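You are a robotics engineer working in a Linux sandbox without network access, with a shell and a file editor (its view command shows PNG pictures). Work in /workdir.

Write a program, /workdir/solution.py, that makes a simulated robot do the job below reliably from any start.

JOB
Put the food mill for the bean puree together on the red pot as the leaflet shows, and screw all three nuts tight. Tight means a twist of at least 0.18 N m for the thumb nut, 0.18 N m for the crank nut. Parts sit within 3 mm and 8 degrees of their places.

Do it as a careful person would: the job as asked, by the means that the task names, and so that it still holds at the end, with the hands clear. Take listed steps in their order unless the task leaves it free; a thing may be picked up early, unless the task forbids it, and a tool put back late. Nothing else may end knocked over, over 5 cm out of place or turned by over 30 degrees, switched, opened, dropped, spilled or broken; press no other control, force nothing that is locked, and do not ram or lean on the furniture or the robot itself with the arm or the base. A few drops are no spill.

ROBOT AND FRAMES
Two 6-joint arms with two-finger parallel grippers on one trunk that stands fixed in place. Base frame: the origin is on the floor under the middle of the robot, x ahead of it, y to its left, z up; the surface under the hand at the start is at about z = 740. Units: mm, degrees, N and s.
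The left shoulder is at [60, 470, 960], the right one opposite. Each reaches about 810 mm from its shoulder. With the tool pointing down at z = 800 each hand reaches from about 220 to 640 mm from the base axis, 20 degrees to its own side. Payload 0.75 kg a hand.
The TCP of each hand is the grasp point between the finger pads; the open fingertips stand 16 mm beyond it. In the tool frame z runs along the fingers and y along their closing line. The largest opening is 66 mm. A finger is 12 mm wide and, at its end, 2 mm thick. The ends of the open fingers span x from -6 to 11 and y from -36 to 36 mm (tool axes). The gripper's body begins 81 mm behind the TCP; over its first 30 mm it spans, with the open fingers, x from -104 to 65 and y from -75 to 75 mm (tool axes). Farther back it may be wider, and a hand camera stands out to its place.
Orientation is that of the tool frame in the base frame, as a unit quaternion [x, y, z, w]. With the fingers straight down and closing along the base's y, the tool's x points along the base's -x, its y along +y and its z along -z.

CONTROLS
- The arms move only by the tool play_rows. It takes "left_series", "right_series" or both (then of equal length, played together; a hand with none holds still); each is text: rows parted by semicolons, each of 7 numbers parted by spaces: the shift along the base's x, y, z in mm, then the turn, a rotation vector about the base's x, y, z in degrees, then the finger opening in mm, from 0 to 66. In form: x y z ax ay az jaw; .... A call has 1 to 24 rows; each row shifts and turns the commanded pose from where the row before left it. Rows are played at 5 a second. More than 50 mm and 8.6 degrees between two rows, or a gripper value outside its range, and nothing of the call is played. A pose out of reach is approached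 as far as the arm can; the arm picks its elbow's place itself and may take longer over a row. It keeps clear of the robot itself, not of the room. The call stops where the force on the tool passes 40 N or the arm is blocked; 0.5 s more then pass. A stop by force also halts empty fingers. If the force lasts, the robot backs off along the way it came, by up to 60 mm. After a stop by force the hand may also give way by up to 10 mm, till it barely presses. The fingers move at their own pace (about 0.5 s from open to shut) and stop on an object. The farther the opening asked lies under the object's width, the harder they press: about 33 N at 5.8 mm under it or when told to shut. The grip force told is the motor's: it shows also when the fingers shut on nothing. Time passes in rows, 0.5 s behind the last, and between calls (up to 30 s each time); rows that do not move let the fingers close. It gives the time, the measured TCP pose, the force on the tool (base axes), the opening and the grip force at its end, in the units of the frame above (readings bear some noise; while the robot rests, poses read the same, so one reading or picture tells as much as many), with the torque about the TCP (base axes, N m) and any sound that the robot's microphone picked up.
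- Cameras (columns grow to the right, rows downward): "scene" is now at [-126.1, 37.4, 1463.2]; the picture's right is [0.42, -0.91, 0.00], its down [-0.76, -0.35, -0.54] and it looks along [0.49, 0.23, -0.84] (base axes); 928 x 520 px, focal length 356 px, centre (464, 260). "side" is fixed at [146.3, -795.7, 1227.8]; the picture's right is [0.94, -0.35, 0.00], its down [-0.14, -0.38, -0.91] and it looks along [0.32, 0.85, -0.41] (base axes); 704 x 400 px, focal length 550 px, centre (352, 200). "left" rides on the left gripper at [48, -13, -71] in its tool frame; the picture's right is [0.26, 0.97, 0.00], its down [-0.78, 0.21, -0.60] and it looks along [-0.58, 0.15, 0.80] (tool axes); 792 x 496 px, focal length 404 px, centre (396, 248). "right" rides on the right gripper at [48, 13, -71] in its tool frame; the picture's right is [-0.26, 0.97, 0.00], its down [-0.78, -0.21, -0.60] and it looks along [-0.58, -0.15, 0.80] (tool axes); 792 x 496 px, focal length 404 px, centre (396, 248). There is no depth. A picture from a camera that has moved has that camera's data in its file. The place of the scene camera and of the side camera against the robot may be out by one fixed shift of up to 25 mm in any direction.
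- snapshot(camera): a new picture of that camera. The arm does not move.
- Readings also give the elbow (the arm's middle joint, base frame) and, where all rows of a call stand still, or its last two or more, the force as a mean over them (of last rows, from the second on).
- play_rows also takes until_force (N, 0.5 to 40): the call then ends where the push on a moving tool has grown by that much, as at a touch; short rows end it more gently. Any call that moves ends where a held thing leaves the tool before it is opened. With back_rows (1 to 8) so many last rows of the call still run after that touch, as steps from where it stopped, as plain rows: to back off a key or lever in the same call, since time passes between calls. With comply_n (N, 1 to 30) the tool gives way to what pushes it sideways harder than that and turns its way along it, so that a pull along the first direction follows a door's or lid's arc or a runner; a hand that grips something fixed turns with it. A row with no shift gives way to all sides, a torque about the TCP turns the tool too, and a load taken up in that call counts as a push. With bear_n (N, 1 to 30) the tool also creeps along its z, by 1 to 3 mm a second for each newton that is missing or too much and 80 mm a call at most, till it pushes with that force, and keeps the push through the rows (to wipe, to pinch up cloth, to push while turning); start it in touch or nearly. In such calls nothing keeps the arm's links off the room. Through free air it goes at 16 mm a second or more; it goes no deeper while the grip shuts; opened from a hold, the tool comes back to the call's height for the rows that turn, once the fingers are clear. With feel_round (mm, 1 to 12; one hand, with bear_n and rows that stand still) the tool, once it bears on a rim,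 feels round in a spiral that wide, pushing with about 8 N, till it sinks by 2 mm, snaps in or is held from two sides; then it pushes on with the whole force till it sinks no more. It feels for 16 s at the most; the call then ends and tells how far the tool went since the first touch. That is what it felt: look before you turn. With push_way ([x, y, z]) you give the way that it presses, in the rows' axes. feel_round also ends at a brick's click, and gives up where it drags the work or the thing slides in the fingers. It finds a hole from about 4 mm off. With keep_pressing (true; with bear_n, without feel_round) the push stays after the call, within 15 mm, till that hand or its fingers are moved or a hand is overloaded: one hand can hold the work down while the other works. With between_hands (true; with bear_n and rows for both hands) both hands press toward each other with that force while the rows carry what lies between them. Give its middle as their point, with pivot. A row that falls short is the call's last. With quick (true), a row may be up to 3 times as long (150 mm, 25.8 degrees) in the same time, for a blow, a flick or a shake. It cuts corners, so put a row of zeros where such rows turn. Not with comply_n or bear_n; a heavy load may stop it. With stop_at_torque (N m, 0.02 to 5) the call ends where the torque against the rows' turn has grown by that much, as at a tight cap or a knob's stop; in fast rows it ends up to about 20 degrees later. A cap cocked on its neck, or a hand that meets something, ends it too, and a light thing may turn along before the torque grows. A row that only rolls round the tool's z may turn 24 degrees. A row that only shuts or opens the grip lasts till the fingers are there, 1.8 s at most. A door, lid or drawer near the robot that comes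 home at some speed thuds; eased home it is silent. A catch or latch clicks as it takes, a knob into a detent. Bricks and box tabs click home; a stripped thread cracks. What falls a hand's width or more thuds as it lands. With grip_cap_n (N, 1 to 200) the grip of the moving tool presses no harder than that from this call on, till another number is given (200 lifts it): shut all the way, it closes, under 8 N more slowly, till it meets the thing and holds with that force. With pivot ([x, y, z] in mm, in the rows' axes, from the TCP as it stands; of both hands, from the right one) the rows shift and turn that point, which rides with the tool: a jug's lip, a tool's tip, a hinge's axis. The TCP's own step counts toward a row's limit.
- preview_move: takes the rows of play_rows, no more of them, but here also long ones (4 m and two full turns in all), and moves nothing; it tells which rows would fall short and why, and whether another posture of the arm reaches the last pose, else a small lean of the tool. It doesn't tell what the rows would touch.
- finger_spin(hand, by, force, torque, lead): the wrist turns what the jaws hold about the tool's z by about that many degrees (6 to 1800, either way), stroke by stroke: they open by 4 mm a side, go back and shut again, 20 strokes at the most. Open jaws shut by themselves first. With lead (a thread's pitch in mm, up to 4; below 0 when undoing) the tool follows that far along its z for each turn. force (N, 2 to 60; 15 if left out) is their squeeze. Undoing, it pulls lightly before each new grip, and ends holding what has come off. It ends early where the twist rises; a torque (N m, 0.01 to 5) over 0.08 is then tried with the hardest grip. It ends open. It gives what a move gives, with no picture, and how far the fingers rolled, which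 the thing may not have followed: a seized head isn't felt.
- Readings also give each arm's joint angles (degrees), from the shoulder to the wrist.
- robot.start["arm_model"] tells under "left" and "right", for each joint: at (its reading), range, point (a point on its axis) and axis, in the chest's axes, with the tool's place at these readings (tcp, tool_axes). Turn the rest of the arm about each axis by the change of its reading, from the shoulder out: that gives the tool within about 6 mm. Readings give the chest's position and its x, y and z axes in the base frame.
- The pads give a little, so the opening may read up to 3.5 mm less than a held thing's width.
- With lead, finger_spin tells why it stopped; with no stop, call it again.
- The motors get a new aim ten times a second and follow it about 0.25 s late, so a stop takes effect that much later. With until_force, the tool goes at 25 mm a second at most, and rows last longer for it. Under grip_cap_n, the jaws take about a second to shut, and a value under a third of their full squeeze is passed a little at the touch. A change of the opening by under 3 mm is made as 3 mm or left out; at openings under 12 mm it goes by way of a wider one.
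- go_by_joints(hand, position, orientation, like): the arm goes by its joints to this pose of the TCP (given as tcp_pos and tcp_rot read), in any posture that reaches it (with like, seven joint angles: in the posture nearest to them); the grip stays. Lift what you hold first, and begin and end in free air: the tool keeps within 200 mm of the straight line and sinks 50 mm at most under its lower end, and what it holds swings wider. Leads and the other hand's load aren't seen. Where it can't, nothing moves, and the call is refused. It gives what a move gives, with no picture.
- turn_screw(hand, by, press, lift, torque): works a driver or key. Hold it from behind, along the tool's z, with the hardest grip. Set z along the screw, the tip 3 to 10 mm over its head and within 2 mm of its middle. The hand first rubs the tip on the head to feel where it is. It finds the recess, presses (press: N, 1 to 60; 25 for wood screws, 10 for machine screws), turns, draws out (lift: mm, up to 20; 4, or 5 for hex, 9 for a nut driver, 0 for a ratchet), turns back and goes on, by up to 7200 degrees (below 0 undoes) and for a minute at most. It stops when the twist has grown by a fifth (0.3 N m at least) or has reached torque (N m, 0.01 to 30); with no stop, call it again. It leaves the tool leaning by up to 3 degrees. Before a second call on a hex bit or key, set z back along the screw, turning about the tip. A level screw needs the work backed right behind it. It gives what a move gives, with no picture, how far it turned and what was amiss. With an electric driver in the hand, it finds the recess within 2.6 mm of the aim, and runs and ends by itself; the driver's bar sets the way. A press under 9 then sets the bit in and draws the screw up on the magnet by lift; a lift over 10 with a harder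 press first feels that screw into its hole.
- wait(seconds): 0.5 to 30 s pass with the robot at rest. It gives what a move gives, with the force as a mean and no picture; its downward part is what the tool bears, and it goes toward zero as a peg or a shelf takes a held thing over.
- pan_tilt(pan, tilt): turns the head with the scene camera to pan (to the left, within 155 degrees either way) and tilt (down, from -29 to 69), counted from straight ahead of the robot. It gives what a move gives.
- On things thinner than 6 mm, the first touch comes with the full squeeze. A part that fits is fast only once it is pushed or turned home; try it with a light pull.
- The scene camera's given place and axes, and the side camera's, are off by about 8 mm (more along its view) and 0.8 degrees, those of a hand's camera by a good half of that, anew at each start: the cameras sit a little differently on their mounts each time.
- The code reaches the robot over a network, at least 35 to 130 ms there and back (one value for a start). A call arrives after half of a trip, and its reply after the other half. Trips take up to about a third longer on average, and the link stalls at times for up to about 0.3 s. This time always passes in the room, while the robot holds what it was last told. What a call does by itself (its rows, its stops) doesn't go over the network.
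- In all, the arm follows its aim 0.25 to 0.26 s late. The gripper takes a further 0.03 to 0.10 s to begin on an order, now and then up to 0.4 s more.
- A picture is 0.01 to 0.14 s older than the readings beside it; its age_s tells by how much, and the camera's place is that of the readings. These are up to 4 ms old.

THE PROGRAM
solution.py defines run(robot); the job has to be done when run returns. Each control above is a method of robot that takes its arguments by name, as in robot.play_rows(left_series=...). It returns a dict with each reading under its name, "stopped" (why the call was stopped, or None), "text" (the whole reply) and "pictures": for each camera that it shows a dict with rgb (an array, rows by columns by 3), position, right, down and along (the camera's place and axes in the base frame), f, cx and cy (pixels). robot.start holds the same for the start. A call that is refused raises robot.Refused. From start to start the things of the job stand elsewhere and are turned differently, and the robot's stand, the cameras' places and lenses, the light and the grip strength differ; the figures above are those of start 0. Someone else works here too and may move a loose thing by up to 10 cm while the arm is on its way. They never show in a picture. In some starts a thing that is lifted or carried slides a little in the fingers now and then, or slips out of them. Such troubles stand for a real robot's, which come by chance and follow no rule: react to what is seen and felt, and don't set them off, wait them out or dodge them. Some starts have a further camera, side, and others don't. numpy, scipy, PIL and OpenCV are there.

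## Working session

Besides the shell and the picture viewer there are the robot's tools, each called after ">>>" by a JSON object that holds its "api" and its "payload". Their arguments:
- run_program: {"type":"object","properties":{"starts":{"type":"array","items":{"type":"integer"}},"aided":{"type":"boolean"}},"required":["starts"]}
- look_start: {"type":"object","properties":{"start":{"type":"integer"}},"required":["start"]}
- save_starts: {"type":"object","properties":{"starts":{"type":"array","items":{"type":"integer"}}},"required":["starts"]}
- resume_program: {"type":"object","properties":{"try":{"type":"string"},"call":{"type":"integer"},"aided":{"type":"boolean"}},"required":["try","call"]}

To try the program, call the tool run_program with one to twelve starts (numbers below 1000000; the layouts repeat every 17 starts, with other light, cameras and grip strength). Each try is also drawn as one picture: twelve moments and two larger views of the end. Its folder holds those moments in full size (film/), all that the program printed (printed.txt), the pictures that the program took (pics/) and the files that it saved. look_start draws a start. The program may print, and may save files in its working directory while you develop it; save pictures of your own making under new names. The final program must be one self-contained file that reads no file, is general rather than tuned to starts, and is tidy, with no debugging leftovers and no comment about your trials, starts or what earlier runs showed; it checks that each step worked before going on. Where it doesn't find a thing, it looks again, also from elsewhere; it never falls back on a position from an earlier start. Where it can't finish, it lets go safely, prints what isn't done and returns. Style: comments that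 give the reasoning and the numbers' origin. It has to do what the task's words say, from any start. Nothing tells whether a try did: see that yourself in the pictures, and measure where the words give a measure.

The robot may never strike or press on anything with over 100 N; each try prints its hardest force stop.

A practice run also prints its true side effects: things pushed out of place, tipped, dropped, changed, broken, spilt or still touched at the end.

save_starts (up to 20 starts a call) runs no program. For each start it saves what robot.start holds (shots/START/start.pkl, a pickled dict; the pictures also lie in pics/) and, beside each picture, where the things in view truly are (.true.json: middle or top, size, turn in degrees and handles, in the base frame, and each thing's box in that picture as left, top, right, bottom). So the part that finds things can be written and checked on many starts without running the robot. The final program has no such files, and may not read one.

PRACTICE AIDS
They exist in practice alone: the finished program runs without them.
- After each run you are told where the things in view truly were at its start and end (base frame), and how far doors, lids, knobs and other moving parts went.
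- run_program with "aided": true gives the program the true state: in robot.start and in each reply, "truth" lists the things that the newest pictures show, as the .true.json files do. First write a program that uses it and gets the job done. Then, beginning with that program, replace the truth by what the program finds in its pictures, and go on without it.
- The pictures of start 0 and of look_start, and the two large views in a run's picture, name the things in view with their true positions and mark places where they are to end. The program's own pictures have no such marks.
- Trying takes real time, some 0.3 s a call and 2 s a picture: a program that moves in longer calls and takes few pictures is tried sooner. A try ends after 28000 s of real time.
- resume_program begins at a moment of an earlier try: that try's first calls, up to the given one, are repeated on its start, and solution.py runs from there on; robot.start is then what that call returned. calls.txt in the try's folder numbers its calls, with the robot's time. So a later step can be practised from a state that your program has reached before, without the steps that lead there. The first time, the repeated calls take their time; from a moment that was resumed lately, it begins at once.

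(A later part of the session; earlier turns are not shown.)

```bash
cd /workdir && cat src/n_job.py && cat src/i_hands.py
```

```text
# ----------------------------------------------------------------------------------------
# The job.
# ----------------------------------------------------------------------------------------

LEAFLET_ORDER = (POT, BOWL, SIEVE, PADDLE, BUSH, BAR, THUMB_NUT, THUMB_NUT, CRANK, CRANK_NUT)
MOST_TRIES = 6                                  # for one step


class Job(Screwing):
    finished = False

    def done(self):
        """How many of the leaflet's steps are done."""
        return sum(thing.part not in ON_THREAD or thing in self.tight for thing in self.mill)

    def do_step(self, part):
        if self.done() == len(LEAFLET_ORDER):
            # The square's play leaves the paddle 7 degrees behind the crank: share that out.
            self.square_crank(3.5, within=2.5)
            self.square_bowl()
            self.finished = True
        elif part is POT or work_cost(self.world, self.mill[0].T, -10) == np.inf:
            self.place_pot()
        elif part is THUMB_NUT:
            self.screw_thumb_nut()
        elif part is CRANK_NUT:
            self.screw_crank_nut()
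        else:
            if part is CRANK:
                self.square_bowl()
            self.put_on(part)

    def free_hands(self):
        """Put back what is still held, and bring both hands clear of everything."""
        for arm in (self.left, self.right):
            arm.take_over(arm.play([np.zeros(6)] * 2))
            if self.held[arm.hand] and arm.width > 1.5:
                self.rise(arm)
                self.set_down(arm, self.taken_from, by_sight=False)
            self.held[arm.hand] = None
            if arm is self.right and self.fork is not None:
                self.release_crank()
            self.withdraw(arm, arm.jaw or arm.width + 18)
            self.park(arm)

    def take_stock(self, part):
        """After a mishap with this part, find out how things stand now."""
        if len(self.mill) > self.done() and self.turned < THREAD / 3:
            self.mill.pop()                     # the nut has to show that it is on its thread
        self.survey()
        if self.mill and part in self.missing():               # it may have slipped on to its seat
            self.stand(part, self.on_carrier(part, self.next_seat(part)), SEATED, None)
        in_mill = [thing for thing in self.loose(part) if thing.rise is None]
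        if in_mill:
            self.admit(in_mill[0])
        elif part is BOWL:                      # someone may have moved the empty pot
            self.mill = []
        elif self.mill:
            self.view_mill()

    def work(self):
        """Do step after step; after a mishap, take stock and try again."""
        mishaps, upset = [], False
        while not self.finished and mishaps.count(self.done()) < MOST_TRIES:
            step = self.done()
            part = LEAFLET_ORDER[min(step, len(LEAFLET_ORDER) - 1)]
            try:
                if upset:
                    self.free_hands()
                    self.take_stock(part)
                else:
                    self.do_step(part)
                upset = False
                checkpoint(self, '%d_%d' % (self.done() + self.finished, len(mishaps)))
            except (Trouble, self.robot.Refused) as trouble:
                note('TROUBLE', trouble)
                print('Trouble with the %s: %s.' % (part.name, trouble))
                mishaps.append(step)
                upset = True


def run(robot):
    job = Job(robot)
    job.work()
    try:
        job.free_hands()
    except (Trouble, robot.Refused) as trouble:
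        print('The hands may not be clear: %s.' % trouble)
    if job.finished:
        print('The mill is together, and its three nuts are tight.')
    else:
        undone = [part.name for part in LEAFLET_ORDER[job.done():]]
        print('Not done: %s.' % ', '.join(undone + ['setting crank and bowl square']))


# ----------------------------------------------------------------------------------------
# Keeping track of the things with the cameras.
# ----------------------------------------------------------------------------------------

# How well a pose is known before a picture is taken: mm along x, y, z, then degrees.
JUST_FOUND = (30, 30, .2, .1, .1, 7)
JUST_SET_DOWN = (2.5, 2.5, .2, .1, .1, 4)
NUDGED = (9, 9, 2, .5, .5, 8)
SEATED = (1.5, 1.5, .4, .5, .5, 2)              # the mill's parts have 1 to 3 mm of play
ASKEW = (4, 4, 5, 5, 5, 8)
PUSHED = (3, 3, .3, .5, .5, 4)
SHOVED = (18, 18, .3, .5, .5, 10)
JUST_GRIPPED = (1.2, .3, .8, .7, 2, 1)
SLID_IN_GRIP = (5, 1, 5, 4, 9, 5)
NEAR_FIT = np.diag([1, 1, 1, .1, .1, 2.])       # the covariance for fitting once more

GOOD_FIT = 0.42         # share of an outline on edges: 0.5 to 0.9 if true, 0.2 by chance
SURE_FIT = 0.75         # an outline that is two pixels off stays under this
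GOOD_FIND = 0.12        # that share times the Finder's score, which is 0.3 or more if true
EXPECTED = 0.35         # stands in for the Finder's score where a thing is thought to be

COVERS = {PADDLE: SIEVE, BAR: BUSH}             # in the mill, the first hides the second

# Convex hulls round a finger, its root and its slide, in the tool's frame with y from the pad.
FINGER_HULLS = (
    [(7.8, 0, 16.2), (-1.8, 0, 16.2), (7.8, 2.5, 16.2), (-24, 6, -45), (-24, 29, -45),
     (20.5, 29, -45), (20.5, 4, -45)],
    [(18, 3, -28), (18, 24, -26), (31, 4, -46), (31, 32, -46), (-24, 6, -45), (-24, 32, -45)],
    [(x, y, z) for x, z in ((-24, -46), (15, -52), (15, -62)) for y in (0, 38)])


class Watch:
    def __init__(self, robot):
        self.robot, self.world = robot, World(robot.start)
        self.left, self.right = (Arm(robot, self.world, hand) for hand in ('left', 'right'))
        self.left.other, self.right.other = self.right, self.left
        self.standing = []                      # the Things on the table and in the mill
        self.mill = []                          # of these, the pot and what is seated on it
        self.held = {'left': None, 'right': None}
        self.fingers = {hand: self.world.assume(Thing(None, hand), np.eye(4), [.1] * 6)
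                        for hand in self.held}
        self.refuted = []                       # where a close look didn't bear out a find
        self.head_view = self.table_top = None

    def room(self, *without, reserved=(), spare=0.):
        things = [thing for thing in self.standing if thing not in without]
        return Room(self.world, things, reserved, spare)

    def loose(self, part):
        return [thing for thing in self.standing if thing.part is part and thing not in self.mill]

    def in_mill(self, part):
        return [thing for thing in self.mill if thing.part is part]

    def missing(self):
        known = [thing.part for thing in [*self.standing, *self.held.values()] if thing]
        return [part for part in MARKS
                for _ in range((2 if part is THUMB_NUT else 1) - known.count(part))]

    def on_table(self, rings):
        """Whether they stand on it, with 15 mm to spare for what the head camera may be out."""
        return all(cv2.pointPolygonTest(self.table_top, (x, y), True) > min(radius, 70) + 15
                   for x, y, _, radius, _ in rings)

    def stand(self, part, T, sigma, rise=0.):
        self.standing.append(self.world.assume(Thing(part, rise=rise), righted(T), sigma))
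        return self.standing[-1]

    def look(self, arm):
        """A hand camera's picture, with the fingers marked as covering it."""
        view, fingers = arm.look(), self.fingers[arm.hand]
        for thing in list(self.world.things):
            if thing not in (*self.standing, *self.held.values(), *self.fingers.values()):
                self.world.forget(thing)
        if arm.width > 60 and len(fingers.fits) < 6:            # they tell where the camera sits
            fit = fit_twice(view, finger_shape(arm.width), *self.world.expect(view, fingers))
            if fit.support > GOOD_FIT:
                self.world.learn(fingers, fit)
        for hull in FINGER_HULLS:
            for side in (1, -1):
                points = (np.array(hull) + (0, arm.width / 2, 0)) * (1, side, 1)
                view.block(carried(inv(self.world.mount(arm.hand)), points), 3)
        return view

    def covering(self, view, thing):
        """The other things that may hide some of this one, as the camera sees them."""
        if thing.hand:
            return []
        others = [other for other in self.standing
                  if other.part is not thing.part and norm(other.place - thing.place) < 300]
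        others += [self.held[view.camera]] if self.held.get(view.camera) else []
        return [(other.shape, self.world.seen_from(view, other)) for other in others]

    def fit(self, view, thing):
        return Fit(view, thing.shape, *self.world.expect(view, thing), self.covering(view, thing))

    def measure(self, view, thing, least_shown=0.12, fit=None):
        """Learn from the picture and tell True if it shows the thing about where it is thought
        to be. Tell False if it shows that the thing isn't there, None if it leaves that open."""
        fit = fit or self.fit(view, thing)
        trace(self, view, thing, fit, fit.support > GOOD_FIT and fit.shown > least_shown)
        if fit.support > GOOD_FIT and fit.shown > least_shown:
            self.world.learn(thing, fit)
            return True
        return False if fit.support < .28 and fit.shown > .3 else None

    def confirm(self, view, thing, sigma):
        """Measure the thing, and allow that it has moved by `sigma` if that fits clearly better."""
        fit = self.fit(view, thing)
        if fit.support < SURE_FIT:
            moved = self.world.suppose(Thing(thing.part, thing.hand, thing.rise), thing.T, sigma)
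            other = fit_twice(view, thing.shape, *self.world.expect(view, moved),
                              self.covering(view, thing))
            if other.support > max(fit.support, GOOD_FIT) + .06 and other.shown > .7 * fit.shown:
                note('  moved', thing.part.name, fit.support, other.support, change_between(fit.T, other.T))
                self.world.assume(thing, thing.T, sigma)
                fit = other
        return self.measure(view, thing, fit=fit)

    def measure_others(self, view, without):
        """Whatever else is in plain view helps to calibrate the arm."""
        for thing in self.standing:
            T = self.world.seen_from(view, thing)
            if (thing is not without and thing not in self.mill[2:] and thing.part is not LEAFLET
                    and 80 < T[2, 3] and norm(T[:3, 3]) < 420
                    and view.is_open(view.project(T[:3, 3]))):
                self.measure(view, thing, least_shown=0.6)

    def find_again(self, view, thing, sigma):
        """Measure the pot or the bowl after a touch. Only their handles tell the yaw, and a fit
        to all edges at once may miss these. A held part's edges could be taken for them."""
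        answer = self.confirm(view, self.world.assume(thing, righted(thing.T), sigma), SHOVED)
        if not answer or self.held['left']:
            return answer
        seen = self.world.seen_from(view, thing)
        turn = inv(seen) @ best_yaw(view, thing.shape, seen, self.covering(view, thing), 18)
        if abs(yaw_of(turn)) > 2.5:
            note('  yaw was missed by', yaw_of(turn))
            return self.measure(view, self.world.assume(thing, righted(thing.T @ turn), SEATED))
        return True

    def measure_mill(self, view, sigma=None):
        """Measure the mill's parts. After a touch, `sigma` says how far the bowl may have gone.
        The rest rides on it, and the pot keeps to its middle."""
        base, covered = self.mill[:2][-1], [COVERS.get(thing.part) for thing in self.mill]
        before = base.T
        answers = [self.find_again(view, base, sigma) if sigma else self.measure(view, base)]
        moved = base.T @ inv(before)
        for thing in self.mill:
            if thing is base:
                continue
            if sigma and thing.part is POT:
                T = upright(base.place, yaw_of(thing.T))
                self.world.assume(thing, T, SEATED[:5] + sigma[5:])
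            elif sigma:
                self.world.assume(thing, righted(moved @ thing.T), SEATED)
            if thing.part not in covered:       # of the pot, little but its handles may show
                answers.append(self.measure(view, thing, 0.08 if thing.part is POT else 0.12))
        note('seen', answers)
        if answers[0] is False and True not in answers:
            raise Trouble('the %s is not where it was' % base.part.name)

    def finder(self, view, without=None):
        finder = Finder(self.world, view)
        for thing in self.standing + (self.refuted if view is self.head_view else []):
            if thing is not without:
                finder.explain(thing.part, thing.T)
        return finder

    def fit_anew(self, view, part, T):
        """Fit the part to the picture near T, wherever the robot's calibration would put it."""
        guess = self.world.suppose(Thing(part, rise=0.), righted(T), JUST_FOUND)
        (seen, covariance), others = self.world.expect(view, guess), self.covering(view, guess)
        covariance[:2] = covariance[:, :2] = 0
        covariance[[0, 1], [0, 1]] = 5. ** 2    # the step of the Finder's grid
        fit = fit_twice(view, part.shape, seen, covariance, others)
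        if part in (POT, PADDLE) and fit.support > GOOD_FIT - .1:
            T = best_yaw(view, part.shape, fit.T, others, part.period / 2)
            fit = Fit(view, part.shape, T, NEAR_FIT, others)
        return fit

    def locate(self, view, finder, part, area, former=None):
        """Search the area for the part and tell its Thing, or None. That is the `former` one
        if it hasn't moved; otherwise the former is struck off."""
        self.standing = [thing for thing in self.standing if thing is not former]
        candidates = finder.search(part, area, None if part is LEAFLET else self.table_top)
        if former:
            candidates.insert(0, (EXPECTED, self.world.eye(view) @ self.fit(view, former).T))
        fit, most = None, GOOD_FIND
        for score, T in candidates:
            if score > most:
                other = self.fit_anew(view, part, T)
                worth = score * other.support * min(1.5 * other.shown, 1)
                if other.support > GOOD_FIT + .06 and worth > most:
                    fit, most = other, worth
        if fit is None:
            return None
        thing = None
        if former:
            seen, covariance = self.world.expect(view, former)
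            off = yaw_of(inv(seen) @ fit.T)
            same = fit.T @ upright((0, 0, 0), wrap(off, part.period or 1e-3) - off)
            change = change_between(seen, same)
            if change @ np.linalg.solve(covariance + np.eye(6), change) < 30:
                thing = former
                fit = Fit(view, part.shape, same, NEAR_FIT, self.covering(view, former))
                self.standing.append(former)
        thing = thing or self.stand(part, self.world.eye(view) @ fit.T, JUST_FOUND)
        trace(self, view, thing, fit, True)
        self.world.learn(thing, fit)
        if thing is not former: note('found', part.name, 'worth', most, thing.place, yaw_of(thing.T), former and former.place)
        return thing

    def find_missing(self, view):
        if not self.missing():
            return
        finder = self.finder(view)
        for part in self.missing():
            thing = self.locate(view, finder, part, LEAFLET_AREA if part is LEAFLET else WORK_AREA)
            if thing:
                finder.explain(part, thing.T)

    def watch_table(self):
        """Check with the head camera that the loose things are still where they were, and search
        for those that aren't. What isn't found elsewhere is left for a close look to settle."""
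        view = View('scene', self.robot.snapshot(camera='scene')['pictures']['scene'])
        self.head_view, self.table_top = view, Finder(self.world, view).table_top()
        for thing in list(self.standing):
            if thing.rise == 0 and thing not in self.mill and thing.part is not LEAFLET:
                fit = self.fit(view, thing)
                if fit.shown > .6 and fit.support < GOOD_FIT:
                    note('doubt', thing.part.name, fit.support, thing.place)
                    finder = self.finder(view, thing)
                    if not self.locate(view, finder, thing.part, WORK_AREA, thing):
                        self.standing.append(thing)
                elif fit.support > GOOD_FIT and not thing.fits:
                    self.world.learn(thing, fit)
        self.find_missing(view)


# ----------------------------------------------------------------------------------------
# Going about the table, picking things up and setting them down.
# ----------------------------------------------------------------------------------------

class Workbench(Watch):
    def __init__(self, robot):
        super().__init__(robot)
        self.taken_from = None                  # the pose that the held part had

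    def lowest(self, arm, T):
        """Height of the lowest point of the hand and of what it holds, with the tool at T."""
        points, held = hand_points(round(arm.jaw)), self.held[arm.hand]
        if held:
            rings = held.part.bodies
            points = np.vstack([points] + [carried(held.T, rings[:, :3] * (1, 1, 0) + np.outer(
                rings[:, 3], heading(a))) for a in range(0, 360, 90)])
        return carried(T, points)[:, 2].min()

    def overhead(self, arm, T):
        """T, raised till hand and load pass over every part; the paddle is the tallest."""
        top = max([self.world.table + PADDLE.height] + [
            thing.place[2] + thing.part.height for thing in self.standing if thing.rise != 0])
        return within_reach(arm.chain, shifted(T, UP * max(top + 22 - self.lowest(arm, T), 0)))

    def rise(self, arm, rest=0):
        """Straight up, out of whatever stands round the hand."""
        start, end = arm.tool, self.overhead(arm, arm.tool)
        height = end[2, 3] - start[2, 3]
        if height > 8:
            steps = np.unique(np.minimum(np.cumsum([3, 7, 14] + [24] * 12), height))
            arm.follow([self.world.joints_for(arm.hand, within_reach(
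                arm.chain, shifted(start, UP * step))) for step in steps], rest)

    def travel(self, arm, T, speed=40.):
        """Up, over and down to T."""
        if norm((T - arm.tool)[:2, 3]) > 25 or norm(change_between(arm.tool, T)[3:]) > 20:
            self.rise(arm)
            over = self.overhead(arm, T)
            if over[2, 3] < T[2, 3] + 5:
                return arm.swing(T, speed)
            arm.swing(over, speed, rest=1)
        arm.glide(T, speed=20.)

    def park(self, arm):
        """Out of the other arm's way and out of the head camera's view of the table."""
        angle = 35 if arm is self.left else -10                # the table ends farther to the left
        place = arm.chain.shoulder + 250 * heading(angle) + 30 * UP
        if norm(arm.tool[:3, 3] - place) > 30:
            self.travel(arm, upright(place, angle) @ DOWN)

    def viewpoint(self, arm, tool, place, distance):
        """The tool, turned as in `tool`, where its camera sees `place` clear of the fingers."""
        slant = np.interp(distance, (240, 330), (25, 32)) * RAD    # large things need the middle
        direction = np.array([-np.sin(slant), 0, np.cos(slant)])
        spot = self.world.mount(arm.hand)[:3, 3] * (1, 0, 1) + distance * direction
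        return self.overhead(arm, shifted(tool, place - carried(tool, spot)))

    def view_mill(self):
        """Measure the mill after a touch, and tell the picture. The camera looks along the bar:
        across it, the open fingers would hide the bowl's handles."""
        arm, base = self.left, self.mill[:2][-1]
        outward = bearing(base.place - arm.chain.shoulder)
        tool = upright((0, 0, 0), outward + wrap(yaw_of(base.T) - outward, 180)) @ DOWN
        middle = self.mill[0].place + UP * max(SEAT.get(self.mill[-1].part, 0), 60)
        self.travel(arm, self.viewpoint(arm, tool, middle, 260))
        view = self.look(arm)
        self.measure_mill(view, PUSHED)
        return view

    def survey(self):
        """With both arms out of the way, the head camera sees the whole table."""
        self.park(self.left)
        self.park(self.right)
        if self.head_view is None:
            self.robot.pan_tilt(pan=14, tilt=52)                # at the middle of the work area
        self.watch_table()

    def sweep(self, part):
        """Search with the hands' cameras, which see what is hidden from the head."""
        for arm in (self.left, self.right):
            inward = -np.sign(arm.chain.shoulder[1])
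            for radius, angle in ((230, 55), (230, 25), (230, -5), (400, 0), (400, 28), (400, 55)):
                if part in self.missing():
                    place = arm.chain.shoulder + radius * heading(inward * angle) + 80 * UP
                    self.travel(arm, upright(place, inward * angle) @ pose(turn=(0, 15, 0)) @ DOWN)
                    self.find_missing(self.look(arm))
            self.park(arm)

    def require(self, part):
        """Look over the table, and tell the loose Thing of this kind that is handiest."""
        self.survey()
        if not self.loose(part):
            self.sweep(part)
        if not self.loose(part):
            raise Trouble('the %s is not found standing on the table' % part.name)
        return min(self.loose(part), key=lambda thing: (
            thing.rise == 0, norm(thing.place - self.left.chain.shoulder)))

    def inspect(self, arm, thing, tool):
        """Look at the thing from above with the tool turned as in `tool`. Tell its Thing, which
        is a new one if it has been moved, or None if it isn't near."""
        part = thing.part
        middle = carried(thing.T, np.r_[part.bodies[:, :2].mean(0), part.height / 2])
        self.park(self.right if arm is self.left else self.left)
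        distance = 330 if part in (POT, BOWL, BAR) else 240
        self.travel(arm, self.viewpoint(arm, tool, middle, distance))
        view = self.look(arm)
        if thing.rise is None:                  # it lies in the mill, but not as it should
            if self.confirm(view, thing, ASKEW):
                return thing
            return self.standing.remove(thing)
        # Someone may have moved it by up to 100 mm.
        area = thing.place[:2] + np.array([[-125], [125]])
        found = self.locate(view, self.finder(view, thing), part, area, thing)
        if found is None:
            note('refuted', part.name, thing.place)
            return self.refuted.append(thing)
        self.measure_others(view, found)
        self.table_top = Finder(self.world, self.head_view).table_top()    # better calibrated now
        return found

    def reach_round(self, arm, thing, grasp):
        """Bring the open fingers down to the grasp, looking twice on the way. Tells whether the
        thing is there."""
        def above(height):
            return within_reach(arm.chain, shifted(thing.T @ grasp.G, UP * height))

        self.travel(arm, above(45))
        if not self.confirm(self.look(arm), thing, NUDGED):
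            return False
        arm.jaw = grasp.grip.opening
        arm.glide(above(18), PAD, speed=10.)
        arm.settle(above(18), PAD, within=1.6, tries=3)
        arm.glide(above(5), PAD)
        if self.measure(self.look(arm), thing) is False:
            return False
        arm.glide(above(0), PAD, speed=2.5, touching=True)
        # If the hand stays high, it may be touching the table: then don't press on.
        arm.settle(above(max(arm.error(above(0), PAD)[2], 0)), PAD, within=1.2, tries=2)
        return True

    def close_in(self, arm, thing, grasp):
        """Shut the fingers on the thing. Tells the tool's offset from the grasp, or None, with
        the hand open and raised, if the thing isn't there."""
        if self.reach_round(arm, thing, grasp):
            offset = change_between(thing.T @ grasp.G, arm.tool)[:3] * (1, 0, 1)
            arm.grip(0)
            note('gripped', thing.part.name, arm.width, offset)
            if grasp.grip.agrees(arm.width):
                return offset
        self.withdraw(arm, grasp.grip.opening)
        self.world.assume(thing, thing.T, NUDGED)
        return None

    def withdraw(self, arm, opening):
        """Open no wider than there is room for, and go up."""
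        arm.grip(opening)
        self.rise(arm)
        arm.jaw = arm.OPEN

    def pick(self, arm, thing, grasp):
        """Take the thing up. Tells False, with the hand empty, if it isn't where it was."""
        offset = self.close_in(arm, thing, grasp)
        if offset is None:
            return False
        if thing.rise == 0:
            self.taken_from = thing.T
        self.standing.remove(thing)
        self.held[arm.hand] = self.world.assume(Thing(thing.part, arm.hand),
                                                shifted(grasp.held, -offset), JUST_GRIPPED)
        self.rise(arm, rest=2)
        self.check_grip(arm, self.look(arm))
        return True

    def holds(self, arm):
        held = self.held[arm.hand]
        return held is not None and any(grip.agrees(arm.width) for grip in held.part.grips)

    def check_grip(self, arm, view):
        """Measure how the part lies in the fingers now."""
        held = self.held[arm.hand]
        note('  in hand was', inv(held.T)[:3, 3], rotvec(inv(held.T @ DOWN)[:3, :3]))
        self.world.assume(held, held.T, JUST_GRIPPED)
        if not (self.holds(arm) and self.confirm(view, held, SLID_IN_GRIP)):
            raise Trouble('the %s is not seen in the fingers' % held.part.name)
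        return held

    def let_go(self, arm, sigma, rise=0.):
        held, self.held[arm.hand] = self.held[arm.hand], None
        thing = self.stand(held.part, arm.tool @ held.T, sigma, rise)
        self.withdraw(arm, arm.width + 18)
        return thing

    def set_down(self, arm, there, by_sight=True):
        """Put the held part on the table, pressing a little so that it surely stands."""
        held = self.held[arm.hand]
        self.travel(arm, shifted(there, UP * 20) @ inv(held.T), speed=30.)
        if by_sight:
            self.check_grip(arm, self.look(arm))
        arm.glide(shifted(there, UP * 6) @ inv(held.T), held.place)
        arm.glide(shifted(there, UP * -3.5) @ inv(held.T), held.place, speed=2., touching=True)
        note('set down', (arm.tool @ held.T - there)[2, 3])
        self.let_go(arm, JUST_SET_DOWN if by_sight else NUDGED)
```

```bash
cd /workdir && cat src/f_arm.py && cat src/c_parts.py
```

```text
# ----------------------------------------------------------------------------------------
# Moving an arm whose joints are soft and have friction.
# ----------------------------------------------------------------------------------------

class Trouble(Exception):
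    """A step didn't work; the text says what was seen or felt."""


class Arm:
    """A joint rests anywhere within a dead band round its aim, and that band sags with the
    load. So each aim leads the wanted angle by the sag and by half the band, and the rest is
    corrected from the readings. Only changes of the aim are sent, never the aim itself."""

    # Degrees, from the difference between commanded and read angles.
    SAG = np.array([0, -1.55, -.75, 0, 0, 0])
    BAND, BAND_PER_LOAD = np.array([.2, .05, .45, .12, .12, .25]), np.array([0, .93, 0, 0, 0, 0])
    # Turning a big joint back by less than this is less exact than making up for it elsewhere.
    LEAST_RETURN = np.array([.25, .25, .5, .04, .04, .1])
    # What errors cost: 1 mm sideways as much as 2.5 mm of height, 2 degrees of lean, 0.5 of yaw.
    COST = np.array([1, 1, .4, .5, .5, 2])
    OPEN = 66.

    def __init__(self, robot, world, hand):
        self.robot, self.world, self.hand, self.chain = robot, world, hand, world.chains[hand]
        self.jaw, self.other = self.OPEN, None
        self.take_over(robot.start)

    def read(self, reply):
        T = from_quaternion(reply[self.hand + '_tcp_pos'], reply[self.hand + '_tcp_rot'])
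        self.q, self.width = self.chain.joints(T), reply[self.hand + '_gripper_width']
        self.twist = -float(T[:3, 2] @ reply[self.hand + '_ft_torque'])     # what the hand exerts
        return reply

    def take_over(self, reply):
        """After a call in which the robot chose the aim, assume it is the read pose."""
        self.read(reply)
        self.way = np.zeros(6)
        self.aim = self.q + self.lead(self.q, self.way)
        return reply

    @property
    def tool(self):
        return self.world.tool(self.hand, self.q)

    def band(self, q):
        return self.BAND + self.BAND_PER_LOAD * np.abs(self.chain.weight(q))

    def lead(self, q, way):
        return self.SAG * self.chain.weight(q) + way * self.band(q)

    def play(self, steps, **options):
        rows = ['%.3f %.3f %.3f %.4f %.4f %.4f %.1f' % (*step, self.jaw) for step in steps]
        for first in range(0, len(rows), 24):
            series = {self.hand + '_series': ';'.join(rows[first:first + 24])}
            reply = self.read(self.robot.play_rows(**series, **options))
            self.other.read(reply)              # it may have been pushed, or have sagged
            if reply['stopped']:
                self.take_over(reply)
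                if 'stop_at_torque' in options:
                    break
                raise Trouble('the %s arm was stopped: %s' % (self.hand, reply['stopped']))
        return reply

    def send(self, aims, rest):
        """Go through the aims, in rows no longer than the robot takes."""
        steps, poses = [], [self.chain.tool(aim) for aim in [self.aim, *aims]]
        for A, B in zip(poses, poses[1:]):
            step = np.r_[(B - A)[:3, 3], rotvec((B @ inv(A))[:3, :3])]
            count = int(np.ceil(max(norm(step[:3]) / 48, norm(step[3:]) / 8.4, 1e-6)))
            steps += [step / count] * count
        self.aim = aims[-1]
        self.play(steps + [np.zeros(6)] * rest)

    def follow(self, path, rest, touching=False):
        """Run through the joint angles in `path`, a row each, then stand for `rest` rows.
        Unless the tool may be touching something, the lag is then taken to be the dead band."""
        start, way = self.q, self.way.copy()
        moved, before, aims = np.zeros(6, bool), self.q, []
        for q in np.clip(path, *(self.chain.limits + (1, -1)).T):
            moving = np.abs(q - before) > 1e-4
            way[moving], moved = np.sign(q - before)[moving], moved | moving
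            if before is start:                 # take up the slack before anything moves
                aims.append(np.where(moving, start + self.lead(start, way), self.aim))
            aims.append(np.where(moved, q + self.lead(q, way), self.aim))
            before = q
        self.way = way
        self.send(aims, rest)
        if not touching:
            self.aim = np.where(moved, self.q + self.lead(self.q, way), self.aim)

    def relax(self, sink=0.):
        """Aim at the middle of each dead band, or `sink` mm under it. With no pull on them, the
        joints don't creep when the wrist rolls or the fingers open."""
        q, self.way = self.chain.joints(shifted(self.chain.tool(self.q), -sink * UP)), np.zeros(6)
        self.send([q + self.lead(q, self.way)], 0)

    def swing(self, T, speed=40., rest=3):
        """A long move, with all joints turning evenly: so it neither cuts through the arm's own
        stand nor straightens the wrist or rolls it past its stop. Where the tool would dip on
        the way, it is raised. `speed` is the most mm in a row."""
        start, goal = self.q, self.world.joints_for(self.hand, T)
        poses = [self.chain.tool(q) for q in np.linspace(start, goal, 9)]
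        steps = np.array([change_between(A, B) for A, B in zip(poses, poses[1:])])
        length, angle = (np.linalg.norm(part, axis=1).sum() for part in np.hsplit(steps, 2))
        count = int(np.ceil(max(length / speed, angle / min(8., speed / 4)))) + 2
        # The first and last two rows are shorter, so that a held part isn't jerked.
        pace, path = np.minimum(np.minimum(np.arange(count), np.arange(count)[::-1]) + 1, 3), []
        for share in np.cumsum(pace) / pace.sum():
            q = start + share * (goal - start)
            tool = self.chain.tool(q)
            dip = (poses[0] + share * (poses[-1] - poses[0]) - tool)[2, 3]
            path.append(self.chain.joints(shifted(tool, UP * dip)) if dip > .5 else q)
        self.follow(path, rest)

    def toward(self, T, point):
        """Joint angles that bring `point` (tool frame) to its place under T and spare the
        joints tiny returns."""
        goal = self.world.joints_for(self.hand, T)
        step = goal - self.q
        axes, points = self.chain.axes(goal)
        tip = carried(self.chain.tool(goal), point)
        J = self.COST[:, None] * np.c_[np.cross(axes, tip - points) * RAD, axes].T
        hold, wanted = np.zeros(6, bool), J @ step
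        for _ in range(3):
            hold |= np.abs(step) < np.where(step * self.way > 0, 0.03, self.LEAST_RETURN)
            A = J * ~hold
            start = (goal - self.q) * ~hold
            step = start + np.linalg.solve(A.T @ A + 0.05 * np.eye(6), A.T @ (wanted - A @ start))
        return self.q + step

    def glide(self, T, point=(0, 0, 0), speed=6., rest=3, touching=False):
        """A short, straight move."""
        goal = self.toward(T, point)
        A, B = self.chain.tool(self.q), self.chain.tool(goal)
        change = change_between(A, B)
        count = int(np.ceil(max(norm(change[:3]), 3 * norm(change[3:]), 1e-6) / speed))
        still = np.abs(goal - self.q) < 1e-6
        path = [np.where(still, self.q, self.chain.joints(blend(A, B, (i + 1) / count)))
                for i in range(count)]
        self.follow(path, rest, touching)

    def error(self, T, point=(0, 0, 0)):
        """How far `point` (base axes) and the tool's turn are from their places under T."""
        tool = self.tool
        return np.r_[carried(tool, point) - carried(T, point), rotvec((tool @ inv(T))[:3, :3])]

    def settle(self, T, point=(0, 0, 0), within=0.3, tries=6):
        """Correct until `point` is within so many mm sideways; height and lean count less."""
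        for _ in range(tries):
            error = self.error(T, point)
            if (norm(error[:2]) < within and abs(error[2]) < 1 + 5 * within
                    and norm(error[3:5]) < 0.6 + within and abs(error[5]) < 0.05 + within):
                return True
            self.glide(T, point, speed=3.)
        return False

    def haul(self, T, within):
        """Bring the tool to T against a drag: aim beyond T by as much as it has lagged."""
        beyond = T
        for _ in range(4):
            if norm(self.error(T)[:2]) < within:
                break
            beyond = shifted(beyond, -np.r_[np.clip(self.error(T)[:2], -10, 10), 0])
            self.glide(beyond, speed=3., touching=True)
        self.relax()                            # let the pull go before the fingers do

    @property
    def rolled(self):
        """The last joint's angle about the tool's z, which is clockwise seen from above."""
        return self.chain.sense * self.q[5]

    def roll(self, to, rate=23.5, **options):
        """Turn the last joint alone, by `rate` degrees a row."""
        angle, axis = to - self.rolled, self.chain.tool(self.aim)[:3, 2]
        count = int(np.ceil(abs(angle) / rate + 1e-6))
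        reply = self.play([np.r_[0, 0, 0, axis * angle / count]] * count, **options)
        self.aim[5], self.way[5] = self.q[5], 0
        return reply

    def grip(self, opening, force=200):
        """Set the fingers and tell the opening that they reach."""
        self.jaw = float(np.clip(opening, 0, self.OPEN))
        self.play([np.zeros(6)], grip_cap_n=force)
        return self.width

    def look(self):
        picture = self.robot.snapshot(camera=self.hand)['pictures'][self.hand]
        return View(self.hand, picture, self.q)


# ----------------------------------------------------------------------------------------
# The parts. All sizes were measured by fitting these models to pictures from many sides.
# ----------------------------------------------------------------------------------------

class Part:
    """`bodies` are upright rings (x, y, inner radius, outer radius, top) that enclose it.
    `period` is the turn after which it looks the same, 0 if it is round."""

    def __init__(self, name, shape, bodies, period=0, grips=()):
        self.name, self.shape, self.period, self.grips = name, shape, period, grips
        self.bodies = np.array(bodies, float)
        self.height = self.bodies[:, 4].max()


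class Grip:
    """The fingertips reach down to `place` on the part and find it `width` thick. They close
    at the angle `yaw` to the part's y axis, or at any angle if that is None."""

    def __init__(self, place, width, yaw=None, spare=12, on_axis=False, for_fitting=True):
        self.place, self.width, self.spare = np.array(place, float), width, spare
        self.yaws = range(0, 360, 15) if yaw is None else (yaw, yaw + 180)
        self.pad, self.for_fitting = PAD * (not on_axis, 1, 1), for_fitting
        self.opening = width + 2 * spare

    def agrees(self, width):
        """Whether the shut fingers read this grip's width; the pads give by up to 3.5 mm."""
        return self.width - 4.5 < width < self.width + 3.5


def pot_shape():
    shape = Shape(7.).turned([(0, 0), (84, 0), (95, 11), (94.8, 84), (92.3, 85), (90, 85),
                              (89, 5), (0, 5)], rings=(4,), walls=(2,)).ring(94, 84.2, rounded=.8)
    shape.spacing = 4.
    for y in (1, -1):
        shape.line((-16, y * 118, 70.3), (16, y * 118, 70.3), rounded=5)
        for x in (1, -1):
            shape.line((x * 27.3, y * 97, 69), (x * 24.3, y * 112, 70.3), rounded=5)
    return shape


def bowl_shape():
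    shape = Shape(7.).turned([(51.8, 2.8), (61.2, 2.8), (85.4, 60.9), (93.7, 60.9), (93.7, 77.5),
                              (96, 77.5), (96, 58.3), (87.3, 58.3), (64, 0)],
                             rings=(0, 1, 2, 4, 5, 6), walls=(5, 7))
    shape.spacing = 4.
    for x in (1, -1):
        shape.block(*sorted((x * 98, x * 147)), 11.2, 64.7, 76.2)
        for z in (75.5, 65.4):
            shape.line((x * 146.1, -10, z), (x * 146.1, 10, z), rounded=1.7)
            for y in (10.5, -10.5):
                shape.line((x * 100, y, z), (x * 145, y, z), rounded=1.7)
        shape.turned([(3.1, 77.2), (3.1, 99.3), (2.4, 100), (0, 100)], rings=(2,), walls=(0,),
                     x=x * STUD)
    return shape


def sieve_shape():
    return Shape(4.).turned([(59.5, 0), (59.5, 3.2), (5.9, 3.2), (5.9, 18), (4.7, 19), (0, 19)],
                            rings=(1, 4), walls=(2,))


def paddle_shape():
    """A blade that winds up by 22 mm, a hub, a round shaft, a square and a thread."""
    shape, share = Shape(4.), np.linspace(0, 1, 70)
    blade = np.array([heading(1 + 333 * s) for s in share])
    rise = np.outer(1 + 21.9 * share, UP)
    shape.curve(56.2 * blade + rise)
    for end in (0, -1):
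        shape.line(18 * blade[end] + rise[end], 54 * blade[end] + rise[end])
    shape.spacing = 3.
    shape.turned([(0, 0), (58, 0)])
    shape.turned([(14.5, 2), (14.5, 20), (14.5, 27.9), (13.3, 29.1), (6.3, 29.1), (6.3, 81.9),
                  (4.5, 81.9), (4.5, 90), (3.1, 90), (3.1, 103.4), (2.3, 104.1), (0, 104.1)],
                 rings=(5, 10), walls=(1, 4, 8)).ring(13.3, 27.9, rounded=1.2)
    for x, y in ((4.5, 4.5), (4.5, -4.5), (-4.5, 4.5), (-4.5, -4.5)):
        shape.line((x, y, 83), (x, y, 89))
    return shape.frame(-4.5, 4.5, 4.5, 90)


def bush_shape():
    return Shape(2.5).turned([(12.15, 0), (12.15, 41), (6.95, 41), (6.95, 0)], rings=(0, 1, 2),
                             walls=(0,))


def with_bar(shape, z):
    """The shape, with the bridge bar added at the height z."""
    shape.frame(-127.1, 127.1, 13.2, z + 10).block(-127, 127, 13.2, z, z + 10)
    return shape.ring(7, z + 10).ring(3.65, z + 10, STUD).ring(3.65, z + 10, -STUD)


def crank_shape():
    shape = Shape(3.).frame(-14.1, 80.1, 12.1, 8.6).block(-14.1, 80.1, 12.1, 0, 8.6)
    shape.turned([(7.3, 8.6), (11.7, 16), (13.1, 38), (8, 46), (0, 46)], rings=(3,),
                 walls=(0, 1), x=KNOB).ring(6.2, 38, KNOB, rounded=6.9)
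    shape.spacing = 2.
    return shape.frame(-4.85, 4.85, 4.85, 8.6)


def nut_shape(radius, height):
    """A cylinder with a rounded top. Its thin ribs widen it, but not at its lower edge."""
    return Shape(2.).turned([(0, 0), (radius, 0), (radius + .7, height - 4), (radius - 2.1, height),
                             (0, height)], rings=(1,), walls=(1,)).ring(radius - 3, height - 3,
                                                                        rounded=3)


def leaflet_shape():
    """A board that leans back."""
    shape, corners = Shape(14.), [(-211, -92, 0), (211, -92, 0), (211, 65, 257), (-211, 65, 257)]
    for i in range(4):
        shape.line(corners[i - 1], corners[i])
    return shape


def finger_shape(opening):
    """The sharp edges of both fingers near their tips, in the tool's frame."""
    shape = Shape(2.)
    for side in (1, -1):
        front, back, inner, outer, shoulder = (
            np.array([x, side * (y + opening / 2), z]) for x, y, z in (
                (7.8, 0, 16.2), (-1.8, 0, 16.2), (-17.2, 4.3, -26.6), (7.8, 2.5, 16.2),
                (13.5, 14.3, -11.3)))
        shape.curve(np.linspace(front, back, 8)[1:-1])
        shape.curve(np.linspace(back, inner, 20)[1:]).curve(np.linspace(outer, shoulder, 16)[1:])
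    return shape


STUD, KNOB, FINGERTIP = 113.1, 66.8, 16.2
PAD = np.array([1.5, 0, 9])                     # the middle of what the pads hold, tool frame

POT = Part('pot', pot_shape(), [(0, 0, 88, 95, 85), (0, 0, 0, 89, 5)] + [
    (x, y, 0, 18, 76) for x in (-16, 16) for y in (-107, 107)], 180)
# Pinched by its thin rim, the bowl would lever weak fingers open. So they span from the inside
# of the rim to the end of a handle, and friction bears its weight's moment over 54 mm.
BOWL = Part('mill bowl', bowl_shape(), [(0, 0, 93, 96, 78), (0, 0, 84, 96, 61), (0, 0, 72, 96, 45)]
            + [(s * x, 0, 0, 15, 78) for x in (108, 122, 136) for s in (1, -1)]
            + [(s * STUD, 0, 0, 5, 100) for s in (1, -1)], 180,
            [Grip((x, 0, 65), 54, yaw=90, spare=6) for x in (120.7, -120.7)])
SIEVE = Part('sieve disc', sieve_shape(), [(0, 0, 0, 60, 3), (0, 0, 0, 6, 19)], 0,
             [Grip((0, 0, 5.5), 12)])
PADDLE = Part('paddle', paddle_shape(), [(0, 0, 0, 57, 24), (0, 0, 0, 15, 29), (0, 0, 0, 7, 104)],
              360, [Grip((0, 0, 50), 12.5)])
BUSH = Part('spacer bush', bush_shape(), [(0, 0, 0, 12, 41)], 0, [Grip((0, 0, 19), 24)])
BAR = Part('bridge bar', with_bar(Shape(5.), 0),
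           [(x, 0, 0, 16, 10) for x in np.linspace(-116, 116, 13)], 180,
           [Grip((0, 0, 2), 26, yaw=0, spare=8)])
BRIDGED_BOWL = with_bar(bowl_shape(), 78)
CRANK = Part('crank', crank_shape(), [(x, 0, 0, 15, 9) for x in (-3, 15, 33, 51, 69)]
             + [(KNOB, 0, 0, 13.5, 46)], 360,
             [Grip((28, 0, 2), 24, yaw=0, spare=8), Grip((KNOB, 0, 20), 26, for_fitting=False)])
# The wrist will spin the nuts, so they are gripped right on its axis.
THUMB_NUT = Part('thumb nut', nut_shape(13, 18.5), [(0, 0, 0, 13.5, 19)], 0,
                 [Grip((0, 0, 3.5), 26, on_axis=True)])
CRANK_NUT = Part('crank nut', nut_shape(14, 21.5), [(0, 0, 0, 14.5, 22)], 0,
                 [Grip((0, 0, 4.5), 28, on_axis=True)])
LEAFLET = Part('leaflet', leaflet_shape(), [(x, 30 * step - 92, 0, 30, 49 * step)
                                            for x in np.linspace(-185, 185, 10)
                                            for step in range(1, 6)], 360)

# What can be drawn along without lifting it: the grip, and the angles by which that may be turned
# round the part's axis so that it stays clear of the handles.
HOLDS = {POT: (Grip((0, 92.3, 60), 6, yaw=0), np.r_[30:151:15, 210:331:15]),
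         BOWL: (Grip((0, 94.8, 66), 2.3, yaw=0), np.r_[-45:46:15, 135:226:15]),
         CRANK: (Grip((KNOB, 0, 24), 26, yaw=0), [0])}

# Heights of the undersides above the table once the mill is together: the bowl's step lies on
# the pot's rim, and each further part on the one before.
BOWL_SEAT = 85 - 58.3
SEAT = {BOWL: BOWL_SEAT, SIEVE: BOWL_SEAT + 2.8, PADDLE: BOWL_SEAT + 6, BUSH: BOWL_SEAT + 35.8,
        BAR: BOWL_SEAT + 78, THUMB_NUT: BOWL_SEAT + 88, CRANK: BOWL_SEAT + 88.8,
        CRANK_NUT: BOWL_SEAT + 97.6}
```

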